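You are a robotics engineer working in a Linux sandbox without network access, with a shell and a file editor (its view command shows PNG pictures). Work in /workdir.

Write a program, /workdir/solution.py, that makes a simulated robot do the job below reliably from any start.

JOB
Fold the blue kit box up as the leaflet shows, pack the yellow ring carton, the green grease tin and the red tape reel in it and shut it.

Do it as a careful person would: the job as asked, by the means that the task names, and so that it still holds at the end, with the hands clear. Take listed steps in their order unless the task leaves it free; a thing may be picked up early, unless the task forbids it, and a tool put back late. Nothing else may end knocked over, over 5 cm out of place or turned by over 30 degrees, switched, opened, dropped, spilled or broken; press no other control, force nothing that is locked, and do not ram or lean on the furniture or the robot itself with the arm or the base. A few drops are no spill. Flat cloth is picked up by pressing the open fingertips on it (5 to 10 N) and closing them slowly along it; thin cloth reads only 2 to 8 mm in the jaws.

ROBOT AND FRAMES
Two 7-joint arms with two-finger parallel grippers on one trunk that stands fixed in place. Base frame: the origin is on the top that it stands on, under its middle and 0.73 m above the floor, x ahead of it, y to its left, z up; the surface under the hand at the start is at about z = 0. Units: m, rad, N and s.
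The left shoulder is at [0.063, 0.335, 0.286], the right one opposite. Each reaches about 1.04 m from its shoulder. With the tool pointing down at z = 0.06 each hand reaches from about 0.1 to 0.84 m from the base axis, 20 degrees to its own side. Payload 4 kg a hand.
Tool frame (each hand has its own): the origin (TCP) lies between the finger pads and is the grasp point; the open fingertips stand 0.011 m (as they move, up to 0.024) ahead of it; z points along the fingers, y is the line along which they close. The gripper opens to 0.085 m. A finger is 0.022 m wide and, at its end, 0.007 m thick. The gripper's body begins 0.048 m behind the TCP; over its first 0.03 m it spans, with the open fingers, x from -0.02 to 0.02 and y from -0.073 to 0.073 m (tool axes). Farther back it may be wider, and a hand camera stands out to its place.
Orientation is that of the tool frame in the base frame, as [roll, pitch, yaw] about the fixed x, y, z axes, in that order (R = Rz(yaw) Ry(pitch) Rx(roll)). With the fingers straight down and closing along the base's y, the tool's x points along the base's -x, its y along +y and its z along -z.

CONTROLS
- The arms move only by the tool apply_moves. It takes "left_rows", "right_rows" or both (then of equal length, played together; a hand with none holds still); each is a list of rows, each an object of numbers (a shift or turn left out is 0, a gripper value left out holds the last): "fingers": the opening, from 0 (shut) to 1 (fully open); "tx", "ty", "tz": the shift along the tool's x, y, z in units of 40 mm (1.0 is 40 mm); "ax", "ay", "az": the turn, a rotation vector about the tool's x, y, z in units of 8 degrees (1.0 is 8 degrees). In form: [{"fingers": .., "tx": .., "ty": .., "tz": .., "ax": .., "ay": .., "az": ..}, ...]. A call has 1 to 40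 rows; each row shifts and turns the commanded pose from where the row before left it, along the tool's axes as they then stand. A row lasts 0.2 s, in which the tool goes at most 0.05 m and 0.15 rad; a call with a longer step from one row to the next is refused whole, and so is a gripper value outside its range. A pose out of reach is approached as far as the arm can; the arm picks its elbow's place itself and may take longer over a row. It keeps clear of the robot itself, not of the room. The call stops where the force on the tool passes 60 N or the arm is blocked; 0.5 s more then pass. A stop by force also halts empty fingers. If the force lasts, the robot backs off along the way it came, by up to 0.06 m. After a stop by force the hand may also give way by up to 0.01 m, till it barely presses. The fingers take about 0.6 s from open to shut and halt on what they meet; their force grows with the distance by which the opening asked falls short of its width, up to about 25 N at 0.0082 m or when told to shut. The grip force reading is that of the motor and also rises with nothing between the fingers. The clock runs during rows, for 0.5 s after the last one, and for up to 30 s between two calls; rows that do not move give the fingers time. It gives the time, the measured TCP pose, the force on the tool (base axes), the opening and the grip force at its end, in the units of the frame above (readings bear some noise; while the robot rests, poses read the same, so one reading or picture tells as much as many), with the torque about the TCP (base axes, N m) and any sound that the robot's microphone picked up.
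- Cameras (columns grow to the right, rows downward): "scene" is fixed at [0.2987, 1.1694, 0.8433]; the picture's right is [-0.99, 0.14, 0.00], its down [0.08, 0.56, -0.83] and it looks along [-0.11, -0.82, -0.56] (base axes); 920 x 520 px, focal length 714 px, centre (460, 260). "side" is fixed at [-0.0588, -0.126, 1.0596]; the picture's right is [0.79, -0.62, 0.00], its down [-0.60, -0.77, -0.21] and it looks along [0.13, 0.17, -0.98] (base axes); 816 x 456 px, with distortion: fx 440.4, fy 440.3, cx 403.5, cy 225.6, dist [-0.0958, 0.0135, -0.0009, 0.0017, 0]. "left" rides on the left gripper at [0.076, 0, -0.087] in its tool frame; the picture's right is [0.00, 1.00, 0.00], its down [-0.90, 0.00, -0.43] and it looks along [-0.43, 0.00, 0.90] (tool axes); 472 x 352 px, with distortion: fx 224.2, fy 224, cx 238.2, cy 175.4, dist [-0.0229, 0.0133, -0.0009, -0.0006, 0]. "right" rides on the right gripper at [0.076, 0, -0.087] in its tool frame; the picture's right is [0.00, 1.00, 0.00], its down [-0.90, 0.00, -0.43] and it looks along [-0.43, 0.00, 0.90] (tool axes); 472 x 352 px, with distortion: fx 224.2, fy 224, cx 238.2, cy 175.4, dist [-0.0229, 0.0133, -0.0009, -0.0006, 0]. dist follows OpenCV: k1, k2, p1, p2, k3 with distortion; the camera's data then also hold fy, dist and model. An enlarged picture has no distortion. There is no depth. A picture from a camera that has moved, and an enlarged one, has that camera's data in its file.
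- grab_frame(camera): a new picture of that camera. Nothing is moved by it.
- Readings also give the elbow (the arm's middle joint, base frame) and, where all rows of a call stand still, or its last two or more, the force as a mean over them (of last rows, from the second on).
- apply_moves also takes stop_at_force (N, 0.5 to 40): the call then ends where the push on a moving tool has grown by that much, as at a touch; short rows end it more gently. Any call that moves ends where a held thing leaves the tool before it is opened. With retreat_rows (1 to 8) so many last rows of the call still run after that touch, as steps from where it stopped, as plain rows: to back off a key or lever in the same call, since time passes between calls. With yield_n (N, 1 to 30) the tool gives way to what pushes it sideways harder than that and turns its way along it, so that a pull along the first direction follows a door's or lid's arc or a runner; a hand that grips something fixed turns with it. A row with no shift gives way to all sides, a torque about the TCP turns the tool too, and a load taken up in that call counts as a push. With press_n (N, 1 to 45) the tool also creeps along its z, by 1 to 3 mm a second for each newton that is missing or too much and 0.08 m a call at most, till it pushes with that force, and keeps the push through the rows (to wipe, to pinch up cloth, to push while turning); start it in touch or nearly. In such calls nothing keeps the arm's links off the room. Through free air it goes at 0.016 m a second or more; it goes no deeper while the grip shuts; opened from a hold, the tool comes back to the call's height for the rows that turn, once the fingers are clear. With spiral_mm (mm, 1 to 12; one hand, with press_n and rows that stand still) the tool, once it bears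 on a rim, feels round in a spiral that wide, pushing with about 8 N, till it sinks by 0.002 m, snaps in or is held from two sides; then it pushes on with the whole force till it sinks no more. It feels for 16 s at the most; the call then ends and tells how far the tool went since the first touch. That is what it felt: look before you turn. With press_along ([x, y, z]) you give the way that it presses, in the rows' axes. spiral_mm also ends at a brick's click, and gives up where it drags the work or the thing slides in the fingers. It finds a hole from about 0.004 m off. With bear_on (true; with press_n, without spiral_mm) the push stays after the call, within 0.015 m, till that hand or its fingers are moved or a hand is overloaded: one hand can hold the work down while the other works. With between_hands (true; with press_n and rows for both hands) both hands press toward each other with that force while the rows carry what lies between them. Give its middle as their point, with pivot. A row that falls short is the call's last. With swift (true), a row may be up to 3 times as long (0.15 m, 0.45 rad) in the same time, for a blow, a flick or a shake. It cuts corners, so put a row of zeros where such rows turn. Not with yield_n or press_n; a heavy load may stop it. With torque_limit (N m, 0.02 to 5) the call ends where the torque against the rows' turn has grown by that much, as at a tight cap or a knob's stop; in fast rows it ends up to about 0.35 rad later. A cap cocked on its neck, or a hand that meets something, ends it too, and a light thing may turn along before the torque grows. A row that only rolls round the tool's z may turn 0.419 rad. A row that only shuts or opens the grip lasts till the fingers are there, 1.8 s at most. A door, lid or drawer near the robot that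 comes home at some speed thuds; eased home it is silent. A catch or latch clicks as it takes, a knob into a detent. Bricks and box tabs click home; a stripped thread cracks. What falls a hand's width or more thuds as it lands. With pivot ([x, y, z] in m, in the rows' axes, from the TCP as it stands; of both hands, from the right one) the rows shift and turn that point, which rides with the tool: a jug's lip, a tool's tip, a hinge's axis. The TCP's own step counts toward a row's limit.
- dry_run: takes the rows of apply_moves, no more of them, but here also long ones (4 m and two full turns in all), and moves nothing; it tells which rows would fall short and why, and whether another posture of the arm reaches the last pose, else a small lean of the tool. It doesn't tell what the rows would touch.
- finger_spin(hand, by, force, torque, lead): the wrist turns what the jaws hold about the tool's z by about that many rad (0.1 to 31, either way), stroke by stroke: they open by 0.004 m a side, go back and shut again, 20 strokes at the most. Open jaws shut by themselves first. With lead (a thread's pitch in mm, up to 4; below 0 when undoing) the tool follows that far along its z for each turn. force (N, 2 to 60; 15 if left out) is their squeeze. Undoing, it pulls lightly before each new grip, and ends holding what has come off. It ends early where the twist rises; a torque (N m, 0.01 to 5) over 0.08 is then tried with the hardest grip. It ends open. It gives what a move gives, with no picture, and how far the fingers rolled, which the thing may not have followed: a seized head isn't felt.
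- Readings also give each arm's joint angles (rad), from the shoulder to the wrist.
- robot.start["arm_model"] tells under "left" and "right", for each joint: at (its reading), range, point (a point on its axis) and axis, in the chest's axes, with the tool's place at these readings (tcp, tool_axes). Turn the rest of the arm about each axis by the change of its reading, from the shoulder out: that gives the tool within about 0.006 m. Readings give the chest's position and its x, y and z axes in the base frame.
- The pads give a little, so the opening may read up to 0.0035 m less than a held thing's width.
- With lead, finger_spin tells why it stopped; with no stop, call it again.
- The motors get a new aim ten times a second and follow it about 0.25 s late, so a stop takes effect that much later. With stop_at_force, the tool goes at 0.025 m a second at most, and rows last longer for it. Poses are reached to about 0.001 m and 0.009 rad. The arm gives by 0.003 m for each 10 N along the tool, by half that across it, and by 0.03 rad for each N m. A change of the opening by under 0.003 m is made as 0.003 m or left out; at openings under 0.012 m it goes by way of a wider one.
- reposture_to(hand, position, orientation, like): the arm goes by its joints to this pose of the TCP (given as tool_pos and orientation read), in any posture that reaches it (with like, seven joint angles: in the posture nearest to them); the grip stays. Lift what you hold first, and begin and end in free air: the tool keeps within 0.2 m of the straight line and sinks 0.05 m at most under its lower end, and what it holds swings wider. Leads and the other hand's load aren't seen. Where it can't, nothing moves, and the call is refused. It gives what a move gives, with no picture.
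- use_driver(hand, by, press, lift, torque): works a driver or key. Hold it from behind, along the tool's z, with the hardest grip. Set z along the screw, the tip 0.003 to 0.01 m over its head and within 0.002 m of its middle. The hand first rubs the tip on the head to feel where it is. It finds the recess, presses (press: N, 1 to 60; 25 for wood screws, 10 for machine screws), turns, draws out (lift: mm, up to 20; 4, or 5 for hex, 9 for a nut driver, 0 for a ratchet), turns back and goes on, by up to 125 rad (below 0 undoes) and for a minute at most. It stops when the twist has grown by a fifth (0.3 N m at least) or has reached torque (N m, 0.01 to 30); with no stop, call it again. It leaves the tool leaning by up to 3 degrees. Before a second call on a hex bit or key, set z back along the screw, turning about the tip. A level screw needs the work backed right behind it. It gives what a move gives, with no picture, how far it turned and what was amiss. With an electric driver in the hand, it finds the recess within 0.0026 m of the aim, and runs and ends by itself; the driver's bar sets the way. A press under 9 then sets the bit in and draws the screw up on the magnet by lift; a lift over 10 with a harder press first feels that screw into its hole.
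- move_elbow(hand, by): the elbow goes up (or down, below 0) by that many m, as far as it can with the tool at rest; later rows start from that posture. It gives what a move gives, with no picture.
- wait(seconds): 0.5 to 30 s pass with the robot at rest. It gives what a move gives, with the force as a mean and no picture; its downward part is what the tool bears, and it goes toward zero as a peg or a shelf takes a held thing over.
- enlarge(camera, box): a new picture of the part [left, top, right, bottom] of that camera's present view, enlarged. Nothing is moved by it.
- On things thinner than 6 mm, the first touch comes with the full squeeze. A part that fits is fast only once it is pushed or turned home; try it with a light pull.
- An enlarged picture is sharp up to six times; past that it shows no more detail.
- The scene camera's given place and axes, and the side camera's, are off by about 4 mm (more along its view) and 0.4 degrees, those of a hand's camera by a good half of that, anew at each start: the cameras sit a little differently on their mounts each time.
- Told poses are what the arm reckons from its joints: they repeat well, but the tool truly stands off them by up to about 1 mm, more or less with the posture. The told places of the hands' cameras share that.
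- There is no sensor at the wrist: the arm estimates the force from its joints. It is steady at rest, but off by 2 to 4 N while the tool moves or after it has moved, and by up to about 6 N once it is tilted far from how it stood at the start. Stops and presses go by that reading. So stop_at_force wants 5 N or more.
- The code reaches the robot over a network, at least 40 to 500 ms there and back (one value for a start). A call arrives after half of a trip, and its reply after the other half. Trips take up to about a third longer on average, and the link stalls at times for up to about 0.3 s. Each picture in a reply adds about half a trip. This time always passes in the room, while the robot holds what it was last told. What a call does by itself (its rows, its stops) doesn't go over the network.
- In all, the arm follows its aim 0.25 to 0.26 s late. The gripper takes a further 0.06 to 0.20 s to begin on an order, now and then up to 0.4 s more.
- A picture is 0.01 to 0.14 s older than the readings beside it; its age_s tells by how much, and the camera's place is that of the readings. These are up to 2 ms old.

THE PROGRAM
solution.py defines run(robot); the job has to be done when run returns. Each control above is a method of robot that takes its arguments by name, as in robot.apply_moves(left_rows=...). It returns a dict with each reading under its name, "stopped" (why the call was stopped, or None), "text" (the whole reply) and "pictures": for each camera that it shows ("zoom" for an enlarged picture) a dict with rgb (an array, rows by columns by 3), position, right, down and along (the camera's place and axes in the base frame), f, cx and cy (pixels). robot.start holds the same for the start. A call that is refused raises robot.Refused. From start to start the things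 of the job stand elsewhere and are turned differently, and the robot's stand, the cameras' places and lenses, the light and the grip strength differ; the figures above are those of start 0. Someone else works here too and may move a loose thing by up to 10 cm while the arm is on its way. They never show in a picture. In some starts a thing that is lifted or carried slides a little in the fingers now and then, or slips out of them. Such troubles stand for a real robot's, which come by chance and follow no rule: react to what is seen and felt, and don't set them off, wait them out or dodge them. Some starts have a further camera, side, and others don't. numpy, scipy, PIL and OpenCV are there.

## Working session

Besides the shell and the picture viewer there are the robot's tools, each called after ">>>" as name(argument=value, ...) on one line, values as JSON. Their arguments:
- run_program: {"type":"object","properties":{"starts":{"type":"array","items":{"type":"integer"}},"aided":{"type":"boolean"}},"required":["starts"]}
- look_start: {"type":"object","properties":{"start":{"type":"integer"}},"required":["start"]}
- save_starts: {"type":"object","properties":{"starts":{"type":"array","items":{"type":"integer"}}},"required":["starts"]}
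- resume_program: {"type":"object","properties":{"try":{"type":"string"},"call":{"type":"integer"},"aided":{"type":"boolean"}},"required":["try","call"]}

Start 0 reads:
time: 0.0
left_tool_pos: [0.4616, 0.4465, 0.3391]
left_orientation: [-3.141, 0.002, -3.141]
left_ft_force: [0.0, 0.0, 0.0]
left_wrist_torque: [0.0, 0.0, 0.0]
left_opening: 0.0853
left_grasp_force: 0.0
left_joint angles: [0.503, 0.393, 1.173, 1.484, -0.363, 1.501, -2.477]
left_elbow: [0.2108, 0.2579, 0.672]
right_tool_pos: [0.3757, -0.0212, 0.3368]
right_orientation: [-3.141, 0.001, 3.14]
right_ft_force: [0.0, 0.0, 0.0]
right_wrist_torque: [0.0, 0.0, 0.0]
right_opening: 0.0853
right_grasp_force: 0.0
right_joint angles: [0.764, 0.312, -0.01, 1.384, 0.003, 1.443, 2.365]
right_elbow: [0.157, -0.2438, 0.6861]
chest position: [-0.0002, 0.0, 0.2858]
chest axes: [[1.0, -0.0002, 0.0], [0.0002, 1.0, 0.0], [0.0, 0.0, 1.0]]
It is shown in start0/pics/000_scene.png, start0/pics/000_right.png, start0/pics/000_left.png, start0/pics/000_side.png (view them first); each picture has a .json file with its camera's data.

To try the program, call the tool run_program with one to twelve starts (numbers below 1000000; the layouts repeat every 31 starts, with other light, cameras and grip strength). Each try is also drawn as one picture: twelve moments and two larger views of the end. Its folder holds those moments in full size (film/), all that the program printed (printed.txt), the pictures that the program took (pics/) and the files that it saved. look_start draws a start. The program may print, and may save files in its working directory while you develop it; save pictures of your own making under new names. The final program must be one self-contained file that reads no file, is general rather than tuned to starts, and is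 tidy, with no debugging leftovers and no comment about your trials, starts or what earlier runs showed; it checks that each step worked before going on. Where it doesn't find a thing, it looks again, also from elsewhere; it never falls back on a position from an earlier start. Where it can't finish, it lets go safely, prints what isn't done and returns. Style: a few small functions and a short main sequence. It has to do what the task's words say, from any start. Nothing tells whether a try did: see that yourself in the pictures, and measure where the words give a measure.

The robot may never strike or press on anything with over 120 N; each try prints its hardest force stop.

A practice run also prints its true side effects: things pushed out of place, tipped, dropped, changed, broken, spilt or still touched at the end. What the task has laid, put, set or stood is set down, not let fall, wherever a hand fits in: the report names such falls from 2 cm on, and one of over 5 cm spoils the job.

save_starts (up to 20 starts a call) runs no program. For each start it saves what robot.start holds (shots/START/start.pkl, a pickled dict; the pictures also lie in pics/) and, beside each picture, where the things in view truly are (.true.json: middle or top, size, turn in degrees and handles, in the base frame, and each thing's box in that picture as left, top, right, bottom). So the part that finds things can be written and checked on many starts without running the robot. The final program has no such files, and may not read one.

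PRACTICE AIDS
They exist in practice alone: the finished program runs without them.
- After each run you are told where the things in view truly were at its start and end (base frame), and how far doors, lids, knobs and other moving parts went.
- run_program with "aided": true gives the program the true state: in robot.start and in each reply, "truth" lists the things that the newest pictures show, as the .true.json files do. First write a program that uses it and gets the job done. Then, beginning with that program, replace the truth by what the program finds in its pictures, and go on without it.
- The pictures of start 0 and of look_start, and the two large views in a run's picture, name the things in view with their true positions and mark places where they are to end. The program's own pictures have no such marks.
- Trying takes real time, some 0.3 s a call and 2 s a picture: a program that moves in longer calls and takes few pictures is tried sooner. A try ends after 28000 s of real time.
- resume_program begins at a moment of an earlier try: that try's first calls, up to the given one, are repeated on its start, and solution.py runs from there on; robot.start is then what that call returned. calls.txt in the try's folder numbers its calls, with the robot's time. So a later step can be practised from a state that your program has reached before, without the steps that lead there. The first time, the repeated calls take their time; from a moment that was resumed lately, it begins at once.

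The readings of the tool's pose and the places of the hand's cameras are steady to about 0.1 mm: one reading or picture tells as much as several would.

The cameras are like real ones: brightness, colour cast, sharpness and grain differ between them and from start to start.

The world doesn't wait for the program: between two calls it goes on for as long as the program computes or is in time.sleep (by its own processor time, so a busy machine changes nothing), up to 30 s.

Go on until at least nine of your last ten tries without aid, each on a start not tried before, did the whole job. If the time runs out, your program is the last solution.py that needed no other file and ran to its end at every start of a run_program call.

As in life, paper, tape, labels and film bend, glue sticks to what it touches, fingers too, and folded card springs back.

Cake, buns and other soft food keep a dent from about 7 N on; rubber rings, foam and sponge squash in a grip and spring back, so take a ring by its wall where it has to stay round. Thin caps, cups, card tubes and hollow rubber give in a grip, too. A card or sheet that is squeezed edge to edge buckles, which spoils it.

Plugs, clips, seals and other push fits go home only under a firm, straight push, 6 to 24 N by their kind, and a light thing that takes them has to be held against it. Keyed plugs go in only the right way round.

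```bash
cd /workdir; ls -laR . | head -50; nproc; free -g; python3 -V
```

```text
.:
total 16
drwxr-xr-x  4 agent agent 4096 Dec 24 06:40 .
drwxr-xr-x 22 root  root  4096 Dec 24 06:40 ..
drwxr-xr-x  2 agent agent 4096 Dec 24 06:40 pics
drwxr-xr-x  3 agent agent 4096 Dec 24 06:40 start0

./pics:
total 8
drwxr-xr-x 2 agent agent 4096 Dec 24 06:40 .
drwxr-xr-x 4 agent agent 4096 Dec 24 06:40 ..

./start0:
total 12
drwxr-xr-x 3 agent agent 4096 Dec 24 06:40 .
drwxr-xr-x 4 agent agent 4096 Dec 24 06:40 ..
drwxr-xr-x 2 agent agent 4096 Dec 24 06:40 pics

./start0/pics:
total 1580
drwxr-xr-x 2 agent agent   4096 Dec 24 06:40 .
drwxr-xr-x 3 agent agent   4096 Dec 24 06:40 ..
-rw-r--r-- 1 agent agent    275 Jan  1  1970 000_left.json
-rw-r--r-- 1 agent agent 202533 Jan  1  1970 000_left.png
-rw-r--r-- 1 agent agent    276 Jan  1  1970 000_right.json
-rw-r--r-- 1 agent agent 225588 Jan  1  1970 000_right.png
-rw-r--r-- 1 agent agent    198 Jan  1  1970 000_scene.json
-rw-r--r-- 1 agent agent 637286 Jan  1  1970 000_scene.png
-rw-r--r-- 1 agent agent    277 Jan  1  1970 000_side.json
-rw-r--r-- 1 agent agent 519227 Jan  1  1970 000_side.png
2
               total        used        free      shared  buff/cache   available
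Mem:               3           0           3           0           0           3
Swap:              0           0           0
Python 3.13.15
```

View /workdir/start0/pics/000_scene.png

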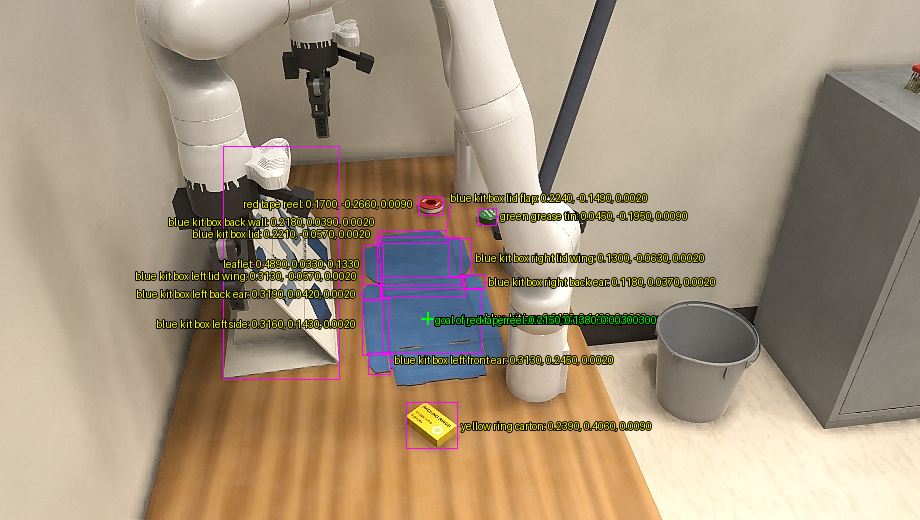

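View /workdir/start0/pics/000_right.png

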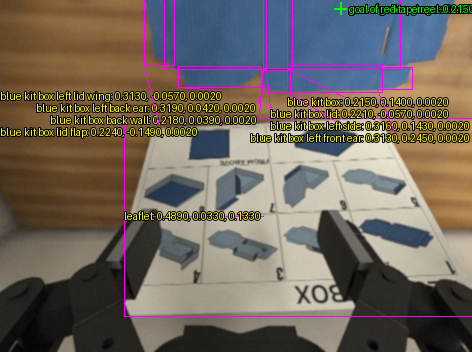

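View /workdir/start0/pics/000_left.png

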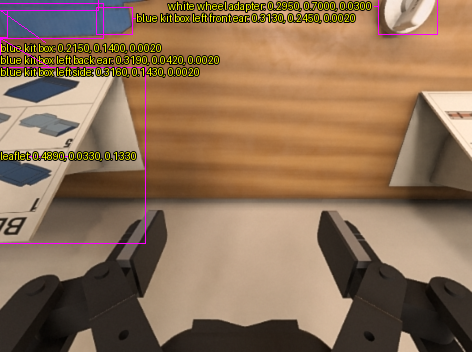

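View /workdir/start0/pics/000_side.png

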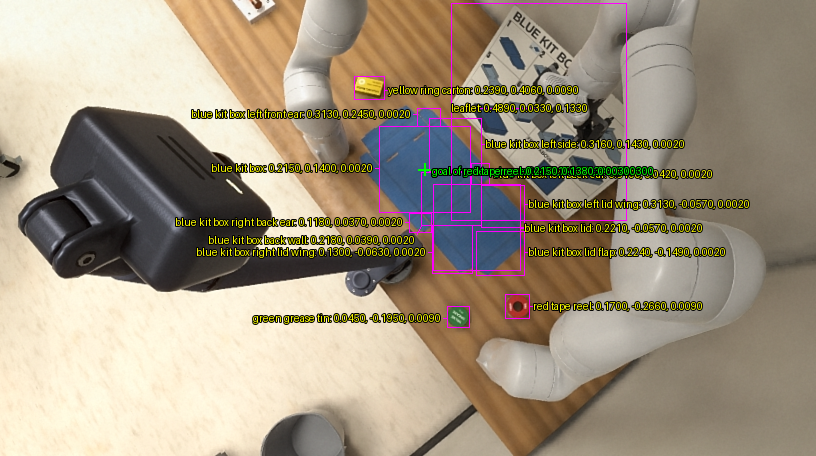

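>>> save_starts(starts=[0,1,2,3,4,5,6,7,8,9,10,11,12,13,14,15,16,17,18,19])

```text
shots/0: start.pkl, pics/000_scene.true.json, pics/000_right.true.json, pics/000_left.true.json, pics/000_side.true.json
shots/1: start.pkl, pics/000_scene.true.json, pics/000_right.true.json, pics/000_left.true.json, pics/000_side.true.json
shots/2: start.pkl, pics/000_scene.true.json, pics/000_right.true.json, pics/000_left.true.json, pics/000_side.true.json
shots/3: start.pkl, pics/000_scene.true.json, pics/000_right.true.json, pics/000_left.true.json, pics/000_side.true.json
shots/4: start.pkl, pics/000_scene.true.json, pics/000_right.true.json, pics/000_left.true.json, pics/000_side.true.json
shots/5: start.pkl, pics/000_scene.true.json, pics/000_right.true.json, pics/000_left.true.json, pics/000_side.true.json
shots/6: start.pkl, pics/000_scene.true.json, pics/000_right.true.json, pics/000_left.true.json, pics/000_side.true.json
shots/7: start.pkl, pics/000_scene.true.json, pics/000_right.true.json, pics/000_left.true.json, pics/000_side.true.json
shots/8: start.pkl, pics/000_scene.true.json, pics/000_right.true.json, pics/000_left.true.json, pics/000_side.true.json
shots/9: start.pkl, pics/000_scene.true.json, pics/000_right.true.json, pics/000_left.true.json, pics/000_side.true.json
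shots/10: start.pkl, pics/000_scene.true.json, pics/000_right.true.json, pics/000_left.true.json, pics/000_side.true.json
shots/11: start.pkl, pics/000_scene.true.json, pics/000_right.true.json, pics/000_left.true.json, pics/000_side.true.json
shots/12: start.pkl, pics/000_scene.true.json, pics/000_right.true.json, pics/000_left.true.json, pics/000_side.true.json
shots/13: start.pkl, pics/000_scene.true.json, pics/000_right.true.json, pics/000_left.true.json, pics/000_side.true.json
shots/14: start.pkl, pics/000_scene.true.json, pics/000_right.true.json, pics/000_left.true.json, pics/000_side.true.json
shots/15: start.pkl, pics/000_scene.true.json, pics/000_right.true.json, pics/000_left.true.json, pics/000_side.true.json
shots/16: start.pkl, pics/000_scene.true.json, pics/000_right.true.json, pics/000_left.true.json, pics/000_side.true.json
shots/17: start.pkl, pics/000_scene.true.json, pics/000_right.true.json, pics/000_left.true.json, pics/000_side.true.json
shots/18: start.pkl, pics/000_scene.true.json, pics/000_right.true.json, pics/000_left.true.json, pics/000_side.true.json
shots/19: start.pkl, pics/000_scene.true.json, pics/000_right.true.json, pics/000_left.true.json, pics/000_side.true.json
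```

```bash
cd /workdir; cat start0/pics/*.json; ls -R shots | head -40; pip list 2>/dev/null
```

```text
{"position": [0.3854, 0.4455, 0.4258], "right": [-0.0002, 1.0, 0.0001], "down": [0.9017, 0.0001, 0.4323], "along": [0.4323, 0.0002, -0.9017], "f": 224.2, "cx": 238.2, "cy": 175.4, "fy": 224.0, "dist": [-0.0229, 0.0133, -0.0009, -0.0006, 0], "model": "radial", "age_s": 0.094}{"position": [0.2996, -0.0216, 0.424], "right": [0.0014, 1.0, 0.0001], "down": [0.9018, -0.0014, 0.4322], "along": [0.4322, -0.0005, -0.9018], "f": 224.2, "cx": 238.2, "cy": 175.4, "fy": 224.0, "dist": [-0.0229, 0.0133, -0.0009, -0.0006, 0], "model": "radial", "age_s": 0.088}{"position": [0.2987, 1.1694, 0.8433], "right": [-0.9903, 0.1389, 0.0], "down": [0.0784, 0.5591, -0.8254], "along": [-0.1146, -0.8174, -0.5646], "f": 714.3, "cx": 460.0, "cy": 260.0, "age_s": 0.118}{"position": [-0.0588, -0.126, 1.0596], "right": [0.7862, -0.618, 0.0], "down": [-0.6036, -0.7678, -0.2148], "along": [0.1327, 0.1688, -0.9767], "f": 440.4, "cx": 403.5, "cy": 225.6, "fy": 440.3, "dist": [-0.0958, 0.0135, -0.0009, 0.0017, 0], "model": "radial", "age_s": 0.093}shots:
0
1
10
11
12
13
14
15
16
17
18
19
2
3
4
5
6
7
8
9

shots/0:
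pics
start.pkl

shots/0/pics:
000_left.json
000_left.png
000_left.true.json
000_right.json
000_right.png
000_right.true.json
000_scene.json
000_scene.png
000_scene.true.json
000_side.json
000_side.png
000_side.true.json
```

>>> save_starts(starts=[20,21,22,23,24,25,26,27,28,29,30])

```text
shots/20: start.pkl, pics/000_scene.true.json, pics/000_right.true.json, pics/000_left.true.json, pics/000_side.true.json
shots/21: start.pkl, pics/000_scene.true.json, pics/000_right.true.json, pics/000_left.true.json, pics/000_side.true.json
shots/22: start.pkl, pics/000_scene.true.json, pics/000_right.true.json, pics/000_left.true.json, pics/000_side.true.json
shots/23: start.pkl, pics/000_scene.true.json, pics/000_right.true.json, pics/000_left.true.json, pics/000_side.true.json
shots/24: start.pkl, pics/000_scene.true.json, pics/000_right.true.json, pics/000_left.true.json, pics/000_side.true.json
shots/25: start.pkl, pics/000_scene.true.json, pics/000_right.true.json, pics/000_left.true.json, pics/000_side.true.json
shots/26: start.pkl, pics/000_scene.true.json, pics/000_right.true.json, pics/000_left.true.json, pics/000_side.true.json
shots/27: start.pkl, pics/000_scene.true.json, pics/000_right.true.json, pics/000_left.true.json, pics/000_side.true.json
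shots/28: start.pkl, pics/000_scene.true.json, pics/000_right.true.json, pics/000_left.true.json, pics/000_side.true.json
shots/29: start.pkl, pics/000_scene.true.json, pics/000_right.true.json, pics/000_left.true.json, pics/000_side.true.json
shots/30: start.pkl, pics/000_scene.true.json, pics/000_right.true.json, pics/000_left.true.json, pics/000_side.true.json
```

```bash
cd /workdir; python3 -c "
import json,pickle,numpy as np
d=json.load(open('shots/0/pics/000_scene.true.json'))
print(json.dumps(d,indent=None)[:9000])
s=pickle.load(open('shots/0/start.pkl','rb'))
for k,v in s.items():
    if k=='pictures': print(k,{a:list(b.keys()) for a,b in v.items()})
    else: print(k,v)
"
```

```text
{"time_s": 0.0, "things": [{"name": "blue kit box", "centre": [0.215, 0.14, 0.002], "size": [0.163, 0.163, 0.003], "yaw": -178.0, "tilt": 0, "foot_top_z": [0.0, 0.003], "box": [382, 288, 481, 353]}, {"name": "yellow ring carton", "centre": [0.239, 0.406, 0.009], "size": [0.07, 0.042, 0.018], "yaw": 128.0, "tilt": 0, "foot_top_z": [0.0, 0.018], "box": [406, 402, 457, 448]}, {"name": "blue kit box inside", "top": [0.215, 0.138, 0.003], "size": [0.136, 0.126], "yaw": -178.0}, {"name": "green grease tin", "centre": [0.045, -0.195, 0.009], "size": [0.05, 0.05, 0.018], "yaw": 107.0, "tilt": 0, "foot_top_z": [0.0, 0.018], "box": [478, 208, 496, 225]}, {"name": "red tape reel", "centre": [0.17, -0.266, 0.009], "size": [0.054, 0.053, 0.017], "yaw": 55.0, "tilt": 0, "foot_top_z": [0.0, 0.017], "box": [419, 197, 443, 214]}, {"name": "leaflet", "centre": [0.489, 0.033, 0.133], "size": [0.42, 0.193, 0.265], "yaw": -87.0, "tilt": 0, "foot_top_z": [0.0, 0.265], "box": [223, 146, 339, 379]}, {"name": "blue kit box left lid wing", "centre": [0.313, -0.057, 0.002], "handles": [[0.321, -0.065, 0.002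]], "moves": "turns", "axis": [0.03, -1.0, 0.0], "pivot": [0.298, -0.055, 0.002], "now": 0.0, "shut_open": [90.0, 0.0], "box": [363, 245, 383, 284]}, {"name": "blue kit box left back ear", "centre": [0.319, 0.042, 0.002], "handles": [[0.312, 0.026, 0.002]], "moves": "turns", "axis": [-1.0, -0.03, 0.0], "pivot": [0.319, 0.065, 0.002], "now": 0.0, "shut_open": [90.0, 0.0], "box": [362, 284, 380, 300]}, {"name": "blue kit box lid", "centre": [0.221, -0.057, 0.002], "moves": "turns", "axis": [-1.0, -0.03, 0.0], "pivot": [0.219, 0.019, 0.002], "now": 0.0, "shut_open": [90.0, 0.0], "box": [377, 237, 460, 285]}, {"name": "blue kit box back wall", "centre": [0.218, 0.039, 0.002], "moves": "turns", "axis": [-1.0, -0.03, 0.0], "pivot": [0.218, 0.058, 0.002], "now": -0.0, "shut_open": [90.0, 0.0], "box": [381, 277, 465, 297]}, {"name": "blue kit box left side", "centre": [0.316, 0.143, 0.002], "moves": "turns", "axis": [0.03, -1.0, 0.0], "pivot": [0.297, 0.142, 0.002], "now": 0.0, "shut_open": [90.0, 0.0], "box": [362, 298, 389, 355]}, {"name": "blue kit box lid flap", "centre": [0.224, -0.149, 0.002], "handles": [[0.224, -0.157, 0.002]], "moves": "turns", "axis": [-1.0, -0.03, 0.0], "pivot": [0.223, -0.134, 0.002], "now": 0.0, "shut_open": [90.0, 0.0], "box": [380, 230, 446, 243]}, {"name": "blue kit box right lid wing", "centre": [0.13, -0.063, 0.002], "handles": [[0.122, -0.071, 0.002]], "moves": "turns", "axis": [-0.03, 1.0, 0.0], "pivot": [0.144, -0.06, 0.002], "now": 0.0, "shut_open": [90.0, 0.0], "box": [449, 238, 471, 276]}, {"name": "blue kit box left front ear", "centre": [0.313, 0.245, 0.002], "handles": [[0.305, 0.263, 0.002]], "moves": "turns", "axis": [1.0, 0.03, 0.0], "pivot": [0.315, 0.221, 0.002], "now": 0.0, "shut_open": [90.0, 0.0], "box": [368, 352, 390, 374]},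 {"name": "blue kit box right back ear", "centre": [0.118, 0.037, 0.002], "handles": [[0.122, 0.02, 0.002]], "moves": "turns", "axis": [-1.0, -0.03, 0.0], "pivot": [0.116, 0.059, 0.002], "now": 0.0, "shut_open": [90.0, 0.0], "box": [463, 274, 484, 289]}, {"name": "white wheel adapter", "centre": [0.295, 0.7, 0.03], "size": [0.072, 0.072, 0.06], "yaw": -20.0, "tilt": 0, "foot_top_z": [0.0, 0.06]}]}
stopped None
text time: 0.0
left_tool_pos: [0.4616, 0.4465, 0.3391]
left_orientation: [-3.141, 0.002, -3.141]
left_ft_force: [0.0, 0.0, 0.0]
left_wrist_torque: [0.0, 0.0, 0.0]
left_opening: 0.0853
left_grasp_force: 0.0
left_joint angles: [0.503, 0.393, 1.173, 1.484, -0.363, 1.501, -2.477]
left_elbow: [0.2108, 0.2579, 0.672]
right_tool_pos: [0.3757, -0.0212, 0.3368]
right_orientation: [-3.141, 0.001, 3.14]
right_ft_force: [0.0, 0.0, 0.0]
right_wrist_torque: [0.0, 0.0, 0.0]
right_opening: 0.0853
right_grasp_force: 0.0
right_joint angles: [0.764, 0.312, -0.01, 1.384, 0.003, 1.443, 2.365]
right_elbow: [0.157, -0.2438, 0.6861]
chest position: [-0.0002, 0.0, 0.2858]
chest axes: [[1.0, -0.0002, 0.0], [0.0002, 1.0, 0.0], [0.0, 0.0, 1.0]]
time 0.0
left_tool_pos [0.4616, 0.4465, 0.3391]
left_orientation [-3.141, 0.002, -3.141]
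left_ft_force [0.0, 0.0, 0.0]
left_wrist_torque [0.0, 0.0, 0.0]
left_opening 0.0853
left_grasp_force 0.0
left_joint angles [0.503, 0.393, 1.173, 1.484, -0.363, 1.501, -2.477]
left_elbow [0.2108, 0.2579, 0.672]
right_tool_pos [0.3757, -0.0212, 0.3368]
right_orientation [-3.141, 0.001, 3.14]
right_ft_force [0.0, 0.0, 0.0]
right_wrist_torque [0.0, 0.0, 0.0]
right_opening 0.0853
right_grasp_force 0.0
right_joint angles [0.764, 0.312, -0.01, 1.384, 0.003, 1.443, 2.365]
right_elbow [0.157, -0.2438, 0.6861]
chest position [-0.0002, 0.0, 0.2858]
chest axes [[1.0, -0.0002, 0.0], [0.0002, 1.0, 0.0], [0.0, 0.0, 1.0]]
pictures {'scene': ['position', 'right', 'down', 'along', 'f', 'cx', 'cy', 'age_s', 'rgb'], 'right': ['position', 'right', 'down', 'along', 'f', 'cx', 'cy', 'fy', 'dist', 'model', 'age_s', 'rgb'], 'left': ['position', 'right', 'down', 'along', 'f', 'cx', 'cy', 'fy', 'dist', 'model', 'age_s', 'rgb'], 'side': ['position', 'right', 'down', 'along', 'f', 'cx', 'cy', 'fy', 'dist', 'model', 'age_s', 'rgb']}
arm_model {'left': {'at': [0.50283, 0.39357, 1.17199, 1.48353, -0.36285, 1.50151, -2.4761], 'range': [[-3.05433, 3.05433], [-2.19911, 2.19911], [-3.05433, 3.05433], [0.03491, 2.53073], [-3.05433, 3.05433], [-2.04204, 2.04204], [-3.05433, 3.05433]], 'point': [[0.06, 0.33, -0.1283], [0.0626, 0.3347, 0.0], [0.1363, 0.3014, 0.1943], [0.2106, 0.2578, 0.3864], [0.3777, 0.3814, 0.37], [0.4609, 0.4465, 0.3628], [0.4613, 0.4464, 0.1954]], 'axis': [[0.0, 0.0, -1.0], [0.482, 0.8762, 0.0], [0.3359, -0.1848, 0.9236], [-0.5586, 0.7504, 0.3533], [0.7848, 0.6161, -0.0678], [-0.6175, 0.7865, -0.0008], [0.0016, 0.0003, -1.0]], 'slides': [False, False, False, False, False, False, False], 'tcp': [0.4615, 0.4465, 0.0533], 'tool_axes': [[-1.0, 0.0, -0.0016], [0.0, 1.0, 0.0003], [0.0016, 0.0003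, -1.0]]}, 'right': {'at': [0.76376, 0.31311, -0.01117, 1.3844, 0.00367, 1.44286, 2.36527], 'range': [[-3.05433, 3.05433], [-2.19911, 2.19911], [-3.05433, 3.05433], [0.03491, 2.53073], [-3.05433, 3.05433], [-2.04204, 2.04204], [-3.05433, 3.05433]], 'point': [[0.06, -0.33, -0.1283], [0.0637, -0.3339, 0.0], [0.1149, -0.2937, 0.2002], [0.1573, -0.2443, 0.4004], [0.3006, -0.0951, 0.374], [0.3755, -0.0214, 0.3606], [0.3756, -0.0212, 0.1932]], 'axis': [[0.0, 0.0, 1.0], [-0.6916, 0.7222, 0.0], [-0.2225, -0.213, -0.9514], [-0.6993, 0.7149, 0.0034], [-0.7088, -0.694, 0.1264], [-0.6996, 0.7145, -0.0002], [-0.001, -0.0007, 1.0]], 'slides': [False, False, False, False, False, False, False], 'tcp': [0.3757, -0.0211, 0.0511], 'tool_axes': [[-1.0, 0.0014, -0.001], [0.0014, 1.0, 0.0007], [0.001, 0.0007, -1.0]]}}
```

```bash
cd /workdir; python3 -c "
import json,pickle,numpy as np,glob
for s in range(31):
    T={}
    for f in glob.glob(f'shots/{s}/pics/*.true.json'):
        for t in json.load(open(f))['things']: T[t['name']]=t
    st=pickle.load(open(f'shots/{s}/start.pkl','rb'))
    b=T.get('blue kit box')
    print(s,'box',b['centre'],b['size'],b['yaw'],'cams',list(st['pictures']), 'chest',st['chest position'])
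    for n in T:
        if not n.startswith('blue kit'): print('     ',n,T[n].get('centre'),T[n].get('size'),T[n].get('yaw'))
"
```

```text
0 box [0.215, 0.14, 0.002] [0.163, 0.163, 0.003] -178.0 cams ['scene', 'right', 'left', 'side'] chest [-0.0002, 0.0, 0.2858]
      yellow ring carton [0.239, 0.406, 0.009] [0.07, 0.042, 0.018] 128.0
      green grease tin [0.045, -0.195, 0.009] [0.05, 0.05, 0.018] 107.0
      red tape reel [0.17, -0.266, 0.009] [0.054, 0.053, 0.017] 55.0
      leaflet [0.489, 0.033, 0.133] [0.42, 0.193, 0.265] -87.0
      white wheel adapter [0.295, 0.7, 0.03] [0.072, 0.072, 0.06] -20.0
1 box [0.257, -0.273, 0.002] [0.163, 0.163, 0.003] -128.0 cams ['scene', 'right', 'left', 'side'] chest [-0.0001, -0.0001, 0.2859]
      yellow ring carton [0.01, -0.135, 0.009] [0.07, 0.042, 0.018] 41.0
      green grease tin [0.52, -0.548, 0.009] [0.05, 0.05, 0.018] 113.0
      red tape reel [0.379, -0.621, 0.009] [0.054, 0.053, 0.017] 129.0
      leaflet [0.423, -0.084, 0.133] [0.42, 0.193, 0.265] -49.0
2 box [0.107, -0.17, 0.002] [0.163, 0.163, 0.003] 164.0 cams ['scene', 'right', 'left', 'side'] chest [0.0001, 0.0001, 0.2858]
      yellow ring carton [0.179, 0.061, 0.009] [0.07, 0.042, 0.018] -179.0
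      green grease tin [0.151, -0.65, 0.009] [0.05, 0.05, 0.018] 105.0
      red tape reel [0.276, -0.556, 0.009] [0.054, 0.053, 0.017] -164.0
      leaflet [0.436, -0.208, 0.133] [0.42, 0.193, 0.265] -87.0
3 box [0.362, -0.31, 0.002] [0.163, 0.163, 0.003] -130.0 cams ['scene', 'right', 'left', 'side'] chest [0.0001, -0.0002, 0.286]
      yellow ring carton [-0.007, -0.235, 0.009] [0.07, 0.042, 0.018] 156.0
      green grease tin [0.348, -0.586, 0.009] [0.05, 0.05, 0.018] -23.0
      red tape reel [0.452, -0.605, 0.009] [0.054, 0.053, 0.017] -134.0
      leaflet [0.46, -0.005, 0.133] [0.42, 0.193, 0.265] -42.0
4 box [0.208, 0.163, 0.002] [0.163, 0.163, 0.003] 149.0 cams ['scene', 'right', 'left', 'side'] chest [0.0, 0.0001, 0.2858]
      yellow ring carton [0.288, 0.408, 0.009] [0.07, 0.042, 0.018] -109.0
      green grease tin [0.261, -0.333, 0.009] [0.05, 0.05, 0.018] 90.0
      red tape reel [0.042, -0.203, 0.009] [0.054, 0.053, 0.017] -18.0
      leaflet [0.502, 0.205, 0.133] [0.42, 0.193, 0.265] -86.0
5 box [0.328, -0.334, 0.002] [0.163, 0.163, 0.003] -166.0 cams ['scene', 'right', 'left', 'side'] chest [0.0, -0.0001, 0.2857]
      yellow ring carton [0.131, -0.06, 0.009] [0.07, 0.042, 0.018] 167.0
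      green grease tin [0.609, -0.382, 0.009] [0.05, 0.05, 0.018] -56.0
      red tape reel [0.568, -0.585, 0.009] [0.054, 0.053, 0.017] -146.0
      leaflet [0.443, -0.052, 0.133] [0.42, 0.193, 0.265] -57.0
6 box [0.198, 0.189, 0.002] [0.163, 0.163, 0.003] 170.0 cams ['scene', 'right', 'left', 'side'] chest [-0.0001, -0.0, 0.2858]
      yellow ring carton [0.278, 0.418, 0.009] [0.07, 0.042, 0.018] -8.0
      green grease tin [0.269, -0.265, 0.009] [0.05, 0.05, 0.018] 58.0
      red tape reel [0.139, -0.178, 0.009] [0.054, 0.053, 0.017] 111.0
      leaflet [0.508, 0.114, 0.133] [0.42, 0.193, 0.265] -95.0
      white wheel adapter [0.295, 0.7, 0.03] [0.072, 0.072, 0.06] -20.0
7 box [0.246, -0.23, 0.002] [0.163, 0.163, 0.003] -128.0 cams ['scene', 'right', 'left', 'side'] chest [0.0001, -0.0, 0.286]
      yellow ring carton [0.014, -0.212, 0.009] [0.07, 0.042, 0.018] -115.0
      green grease tin [0.476, -0.517, 0.009] [0.05, 0.05, 0.018] -178.0
      red tape reel [0.577, -0.588, 0.009] [0.054, 0.053, 0.017] -39.0
      leaflet [0.426, -0.027, 0.133] [0.42, 0.193, 0.265] -43.0
8 box [0.214, 0.049, 0.002] [0.163, 0.163, 0.003] -172.0 cams ['scene', 'right', 'left', 'side'] chest [0.0, 0.0, 0.2858]
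      yellow ring carton [0.186, 0.325, 0.009] [0.07, 0.042, 0.018] 36.0
      green grease tin [0.176, -0.363, 0.009] [0.05, 0.05, 0.018] 133.0
      red tape reel [0.038, -0.222, 0.009] [0.054, 0.053, 0.017] 64.0
      leaflet [0.511, -0.101, 0.133] [0.42, 0.193, 0.265] -90.0
9 box [0.326, -0.297, 0.002] [0.163, 0.163, 0.003] -107.0 cams ['scene', 'right', 'left', 'side'] chest [-0.0, -0.0001, 0.2857]
      yellow ring carton [0.057, -0.175, 0.009] [0.07, 0.042, 0.018] -28.0
      green grease tin [0.556, -0.514, 0.009] [0.05, 0.05, 0.018] -82.0
      red tape reel [0.365, -0.577, 0.009] [0.054, 0.053, 0.017] -142.0
      leaflet [0.45, -0.027, 0.133] [0.42, 0.193, 0.265] -37.0
10 box [0.138, 0.168, 0.002] [0.163, 0.163, 0.003] 6.0 cams ['scene', 'right', 'left', 'side'] chest [0.0, -0.0, 0.2857]
      yellow ring carton [0.131, -0.155, 0.009] [0.07, 0.042, 0.018] 42.0
      green grease tin [0.247, 0.491, 0.009] [0.05, 0.05, 0.018] -49.0
      red tape reel [0.133, 0.536, 0.009] [0.054, 0.053, 0.017] -20.0
11 box [0.229, 0.183, 0.002] [0.163, 0.163, 0.003] 165.0 cams ['scene', 'right', 'left', 'side'] chest [-0.0, 0.0001, 0.2859]
      yellow ring carton [0.18, 0.537, 0.009] [0.07, 0.042, 0.018] 111.0
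      green grease tin [0.291, -0.16, 0.009] [0.05, 0.05, 0.018] -126.0
      red tape reel [0.099, -0.174, 0.009] [0.054, 0.053, 0.017] 41.0
      leaflet [0.503, 0.247, 0.133] [0.42, 0.193, 0.265] -87.0
12 box [0.229, -0.37, 0.002] [0.163, 0.163, 0.003] -131.0 cams ['scene', 'right', 'left', 'side'] chest [-0.0, 0.0, 0.2859]
      yellow ring carton [0.053, -0.154, 0.009] [0.07, 0.042, 0.018] 156.0
      green grease tin [0.611, -0.403, 0.009] [0.05, 0.05, 0.018] -173.0
      red tape reel [0.452, -0.687, 0.009] [0.054, 0.053, 0.017] -151.0
      leaflet [0.446, -0.026, 0.133] [0.42, 0.193, 0.265] -49.0
13 box [0.146, -0.13, 0.002] [0.163, 0.163, 0.003] 173.0 cams ['scene', 'right', 'left', 'side'] chest [-0.0001, 0.0001, 0.2857]
      yellow ring carton [0.074, 0.09, 0.009] [0.07, 0.042, 0.018] 177.0
      green grease tin [0.164, -0.601, 0.009] [0.05, 0.05, 0.018] 61.0
      red tape reel [0.316, -0.479, 0.009] [0.054, 0.053, 0.017] -43.0
      leaflet [0.44, -0.191, 0.133] [0.42, 0.193, 0.265] -98.0
14 box [0.15, -0.143, 0.002] [0.163, 0.163, 0.003] 176.0 cams ['scene', 'right', 'left', 'side'] chest [-0.0, 0.0001, 0.2859]
      yellow ring carton [0.14, 0.153, 0.009] [0.07, 0.042, 0.018] -41.0
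      green grease tin [0.098, -0.57, 0.009] [0.05, 0.05, 0.018] 134.0
      red tape reel [-0.002, -0.47, 0.009] [0.054, 0.053, 0.017] -51.0
      leaflet [0.445, -0.283, 0.133] [0.42, 0.193, 0.265] -97.0
15 box [0.182, 0.123, 0.002] [0.163, 0.163, 0.003] -177.0 cams ['scene', 'right', 'left', 'side'] chest [0.0001, 0.0001, 0.2858]
      yellow ring carton [0.303, 0.365, 0.009] [0.07, 0.042, 0.018] -122.0
      green grease tin [0.04, -0.179, 0.009] [0.05, 0.05, 0.018] -93.0
      red tape reel [0.27, -0.253, 0.009] [0.054, 0.053, 0.017] -14.0
      leaflet [0.524, 0.071, 0.133] [0.42, 0.193, 0.265] -88.0
16 box [0.271, -0.279, 0.002] [0.163, 0.163, 0.003] -154.0 cams ['scene', 'right', 'left', 'side'] chest [0.0, 0.0, 0.2857]
      yellow ring carton [0.039, -0.187, 0.009] [0.07, 0.042, 0.018] -133.0
      green grease tin [0.536, -0.365, 0.009] [0.05, 0.05, 0.018] 115.0
      red tape reel [0.479, -0.619, 0.009] [0.054, 0.053, 0.017] -101.0
      leaflet [0.474, -0.047, 0.133] [0.42, 0.193, 0.265] -47.0
17 box [0.282, 0.291, 0.002] [0.163, 0.163, 0.003] -176.0 cams ['scene', 'right', 'left', 'side'] chest [0.0001, 0.0001, 0.2857]
      yellow ring carton [0.094, 0.575, 0.009] [0.07, 0.042, 0.018] 171.0
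      green grease tin [0.144, -0.191, 0.009] [0.05, 0.05, 0.018] -84.0
      red tape reel [0.154, -0.035, 0.009] [0.054, 0.053, 0.017] -101.0
      leaflet [0.51, 0.136, 0.133] [0.42, 0.193, 0.265] -92.0
18 box [0.28, -0.336, 0.002] [0.163, 0.163, 0.003] -170.0 cams ['scene', 'right', 'left', 'side'] chest [-0.0, -0.0, 0.2858]
      yellow ring carton [0.125, -0.051, 0.009] [0.07, 0.042, 0.018] -124.0
      green grease tin [0.418, -0.666, 0.009] [0.05, 0.05, 0.018] 174.0
      red tape reel [0.543, -0.485, 0.009] [0.054, 0.053, 0.017] 46.0
      leaflet [0.498, -0.115, 0.133] [0.42, 0.193, 0.265] -52.0
19 box [0.081, -0.159, 0.002] [0.163, 0.163, 0.003] -173.0 cams ['scene', 'right', 'left', 'side'] chest [-0.0, 0.0, 0.2859]
      yellow ring carton [0.082, 0.14, 0.009] [0.07, 0.042, 0.018] 101.0
      green grease tin [0.24, -0.564, 0.009] [0.05, 0.05, 0.018] -24.0
      red tape reel [0.09, -0.592, 0.009] [0.054, 0.053, 0.017] -161.0
      leaflet [0.458, -0.293, 0.133] [0.42, 0.193, 0.265] -87.0
20 box [0.339, -0.378, 0.002] [0.163, 0.163, 0.003] 38.0 cams ['scene', 'right', 'left', 'side'] chest [0.0001, -0.0001, 0.2858]
      yellow ring carton [0.025, -0.197, 0.009] [0.07, 0.042, 0.018] 168.0
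      green grease tin [0.485, -0.674, 0.009] [0.05, 0.05, 0.018] 107.0
      red tape reel [0.651, -0.416, 0.009] [0.054, 0.053, 0.017] 98.0
      leaflet [0.508, -0.1, 0.133] [0.42, 0.193, 0.265] -42.0
21 box [0.183, -0.056, 0.002] [0.163, 0.163, 0.003] 155.0 cams ['scene', 'right', 'left', 'side'] chest [-0.0, -0.0001, 0.286]
      yellow ring carton [0.081, 0.204, 0.009] [0.07, 0.042, 0.018] 135.0
      green grease tin [0.228, -0.435, 0.009] [0.05, 0.05, 0.018] -145.0
      red tape reel [0.251, -0.334, 0.009] [0.054, 0.053, 0.017] 126.0
      leaflet [0.45, -0.182, 0.133] [0.42, 0.193, 0.265] -101.0
22 box [0.297, -0.345, 0.002] [0.163, 0.163, 0.003] -119.0 cams ['scene', 'right', 'left', 'side'] chest [-0.0, 0.0, 0.2859]
      yellow ring carton [0.145, -0.091, 0.009] [0.07, 0.042, 0.018] 44.0
      green grease tin [0.583, -0.561, 0.009] [0.05, 0.05, 0.018] -55.0
      red tape reel [0.368, -0.583, 0.009] [0.054, 0.053, 0.017] 169.0
      leaflet [0.426, -0.052, 0.133] [0.42, 0.193, 0.265] -55.0
23 box [0.25, -0.25, 0.002] [0.163, 0.163, 0.003] -121.0 cams ['scene', 'right', 'left', 'side'] chest [-0.0001, 0.0001, 0.2859]
      yellow ring carton [0.099, -0.049, 0.009] [0.07, 0.042, 0.018] 67.0
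      green grease tin [0.6, -0.377, 0.009] [0.05, 0.05, 0.018] -82.0
      red tape reel [0.325, -0.593, 0.009] [0.054, 0.053, 0.017] 67.0
      leaflet [0.448, -0.094, 0.133] [0.42, 0.193, 0.265] -34.0
24 box [0.149, -0.158, 0.002] [0.163, 0.163, 0.003] 164.0 cams ['scene', 'right', 'left', 'side'] chest [-0.0, 0.0, 0.2858]
      yellow ring carton [-0.005, 0.222, 0.009] [0.07, 0.042, 0.018] 54.0
      green grease tin [0.133, -0.552, 0.009] [0.05, 0.05, 0.018] -173.0
      red tape reel [0.292, -0.361, 0.009] [0.054, 0.053, 0.017] -136.0
      leaflet [0.471, -0.248, 0.133] [0.42, 0.193, 0.265] -91.0
25 box [0.206, 0.097, 0.002] [0.163, 0.163, 0.003] -176.0 cams ['scene', 'right', 'left', 'side'] chest [-0.0, 0.0001, 0.2857]
      yellow ring carton [0.313, 0.296, 0.009] [0.07, 0.042, 0.018] 131.0
      green grease tin [0.039, -0.106, 0.009] [0.05, 0.05, 0.018] 51.0
      red tape reel [0.37, -0.202, 0.009] [0.054, 0.053, 0.017] -33.0
      leaflet [0.528, 0.028, 0.133] [0.42, 0.193, 0.265] -90.0
26 box [0.05, -0.165, 0.002] [0.163, 0.163, 0.003] 5.0 cams ['scene', 'right', 'left', 'side'] chest [0.0001, -0.0001, 0.2857]
      yellow ring carton [0.174, -0.435, 0.009] [0.07, 0.042, 0.018] 96.0
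      green grease tin [0.072, 0.201, 0.009] [0.05, 0.05, 0.018] 55.0
      red tape reel [0.229, 0.181, 0.009] [0.054, 0.053, 0.017] 151.0
27 box [0.237, 0.023, 0.002] [0.163, 0.163, 0.003] -167.0 cams ['scene', 'right', 'left', 'side'] chest [0.0003, -0.0001, 0.2858]
      yellow ring carton [0.102, 0.21, 0.009] [0.07, 0.042, 0.018] 123.0
      green grease tin [0.216, -0.367, 0.009] [0.05, 0.05, 0.018] -156.0
      red tape reel [0.073, -0.136, 0.009] [0.054, 0.053, 0.017] -157.0
      leaflet [0.489, -0.011, 0.133] [0.42, 0.193, 0.265] -86.0
28 box [0.227, 0.173, 0.002] [0.163, 0.163, 0.003] 142.0 cams ['scene', 'right', 'left', 'side'] chest [0.0, -0.0001, 0.2857]
      yellow ring carton [0.248, 0.41, 0.009] [0.07, 0.042, 0.018] 31.0
      green grease tin [0.206, -0.302, 0.009] [0.05, 0.05, 0.018] -118.0
      red tape reel [0.075, -0.23, 0.009] [0.054, 0.053, 0.017] -105.0
      leaflet [0.492, 0.118, 0.133] [0.42, 0.193, 0.265] -86.0
29 box [0.18, 0.131, 0.002] [0.163, 0.163, 0.003] 144.0 cams ['scene', 'right', 'left', 'side'] chest [0.0001, -0.0, 0.2859]
      yellow ring carton [0.146, 0.541, 0.009] [0.07, 0.042, 0.018] -122.0
      green grease tin [0.087, -0.238, 0.009] [0.05, 0.05, 0.018] -158.0
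      red tape reel [0.26, -0.116, 0.009] [0.054, 0.053, 0.017] 80.0
      leaflet [0.515, 0.261, 0.133] [0.42, 0.193, 0.265] -87.0
      white wheel adapter [0.295, 0.8, 0.03] [0.072, 0.072, 0.06] -20.0
30 box [0.243, 0.266, 0.002] [0.163, 0.163, 0.003] 152.0 cams ['scene', 'right', 'left', 'side'] chest [0.0, 0.0001, 0.2857]
      yellow ring carton [0.208, 0.552, 0.009] [0.07, 0.042, 0.018] -59.0
      green grease tin [0.208, -0.167, 0.009] [0.05, 0.05, 0.018] -93.0
      red tape reel [0.127, -0.168, 0.009] [0.054, 0.053, 0.017] -44.0
      leaflet [0.49, 0.121, 0.133] [0.42, 0.193, 0.265] -91.0
      white wheel adapter [0.295, 0.8, 0.03] [0.072, 0.072, 0.06] -20.0
```

```bash
cd /workdir; mkdir -p v; python3 -c "
from PIL import Image
import pickle
for g in range(0,31,6):
    W=Image.new('RGB',(920*2,520*3))
    for i,s in enumerate(range(g,min(g+6,31))):
        st=pickle.load(open(f'shots/{s}/start.pkl','rb'))
        W.paste(Image.fromarray(st['pictures']['scene']['rgb']),((i%2)*920,(i//2)*520))
    W.save(f'v/scene_{g}.png')
"
```

```text
(no output)
```

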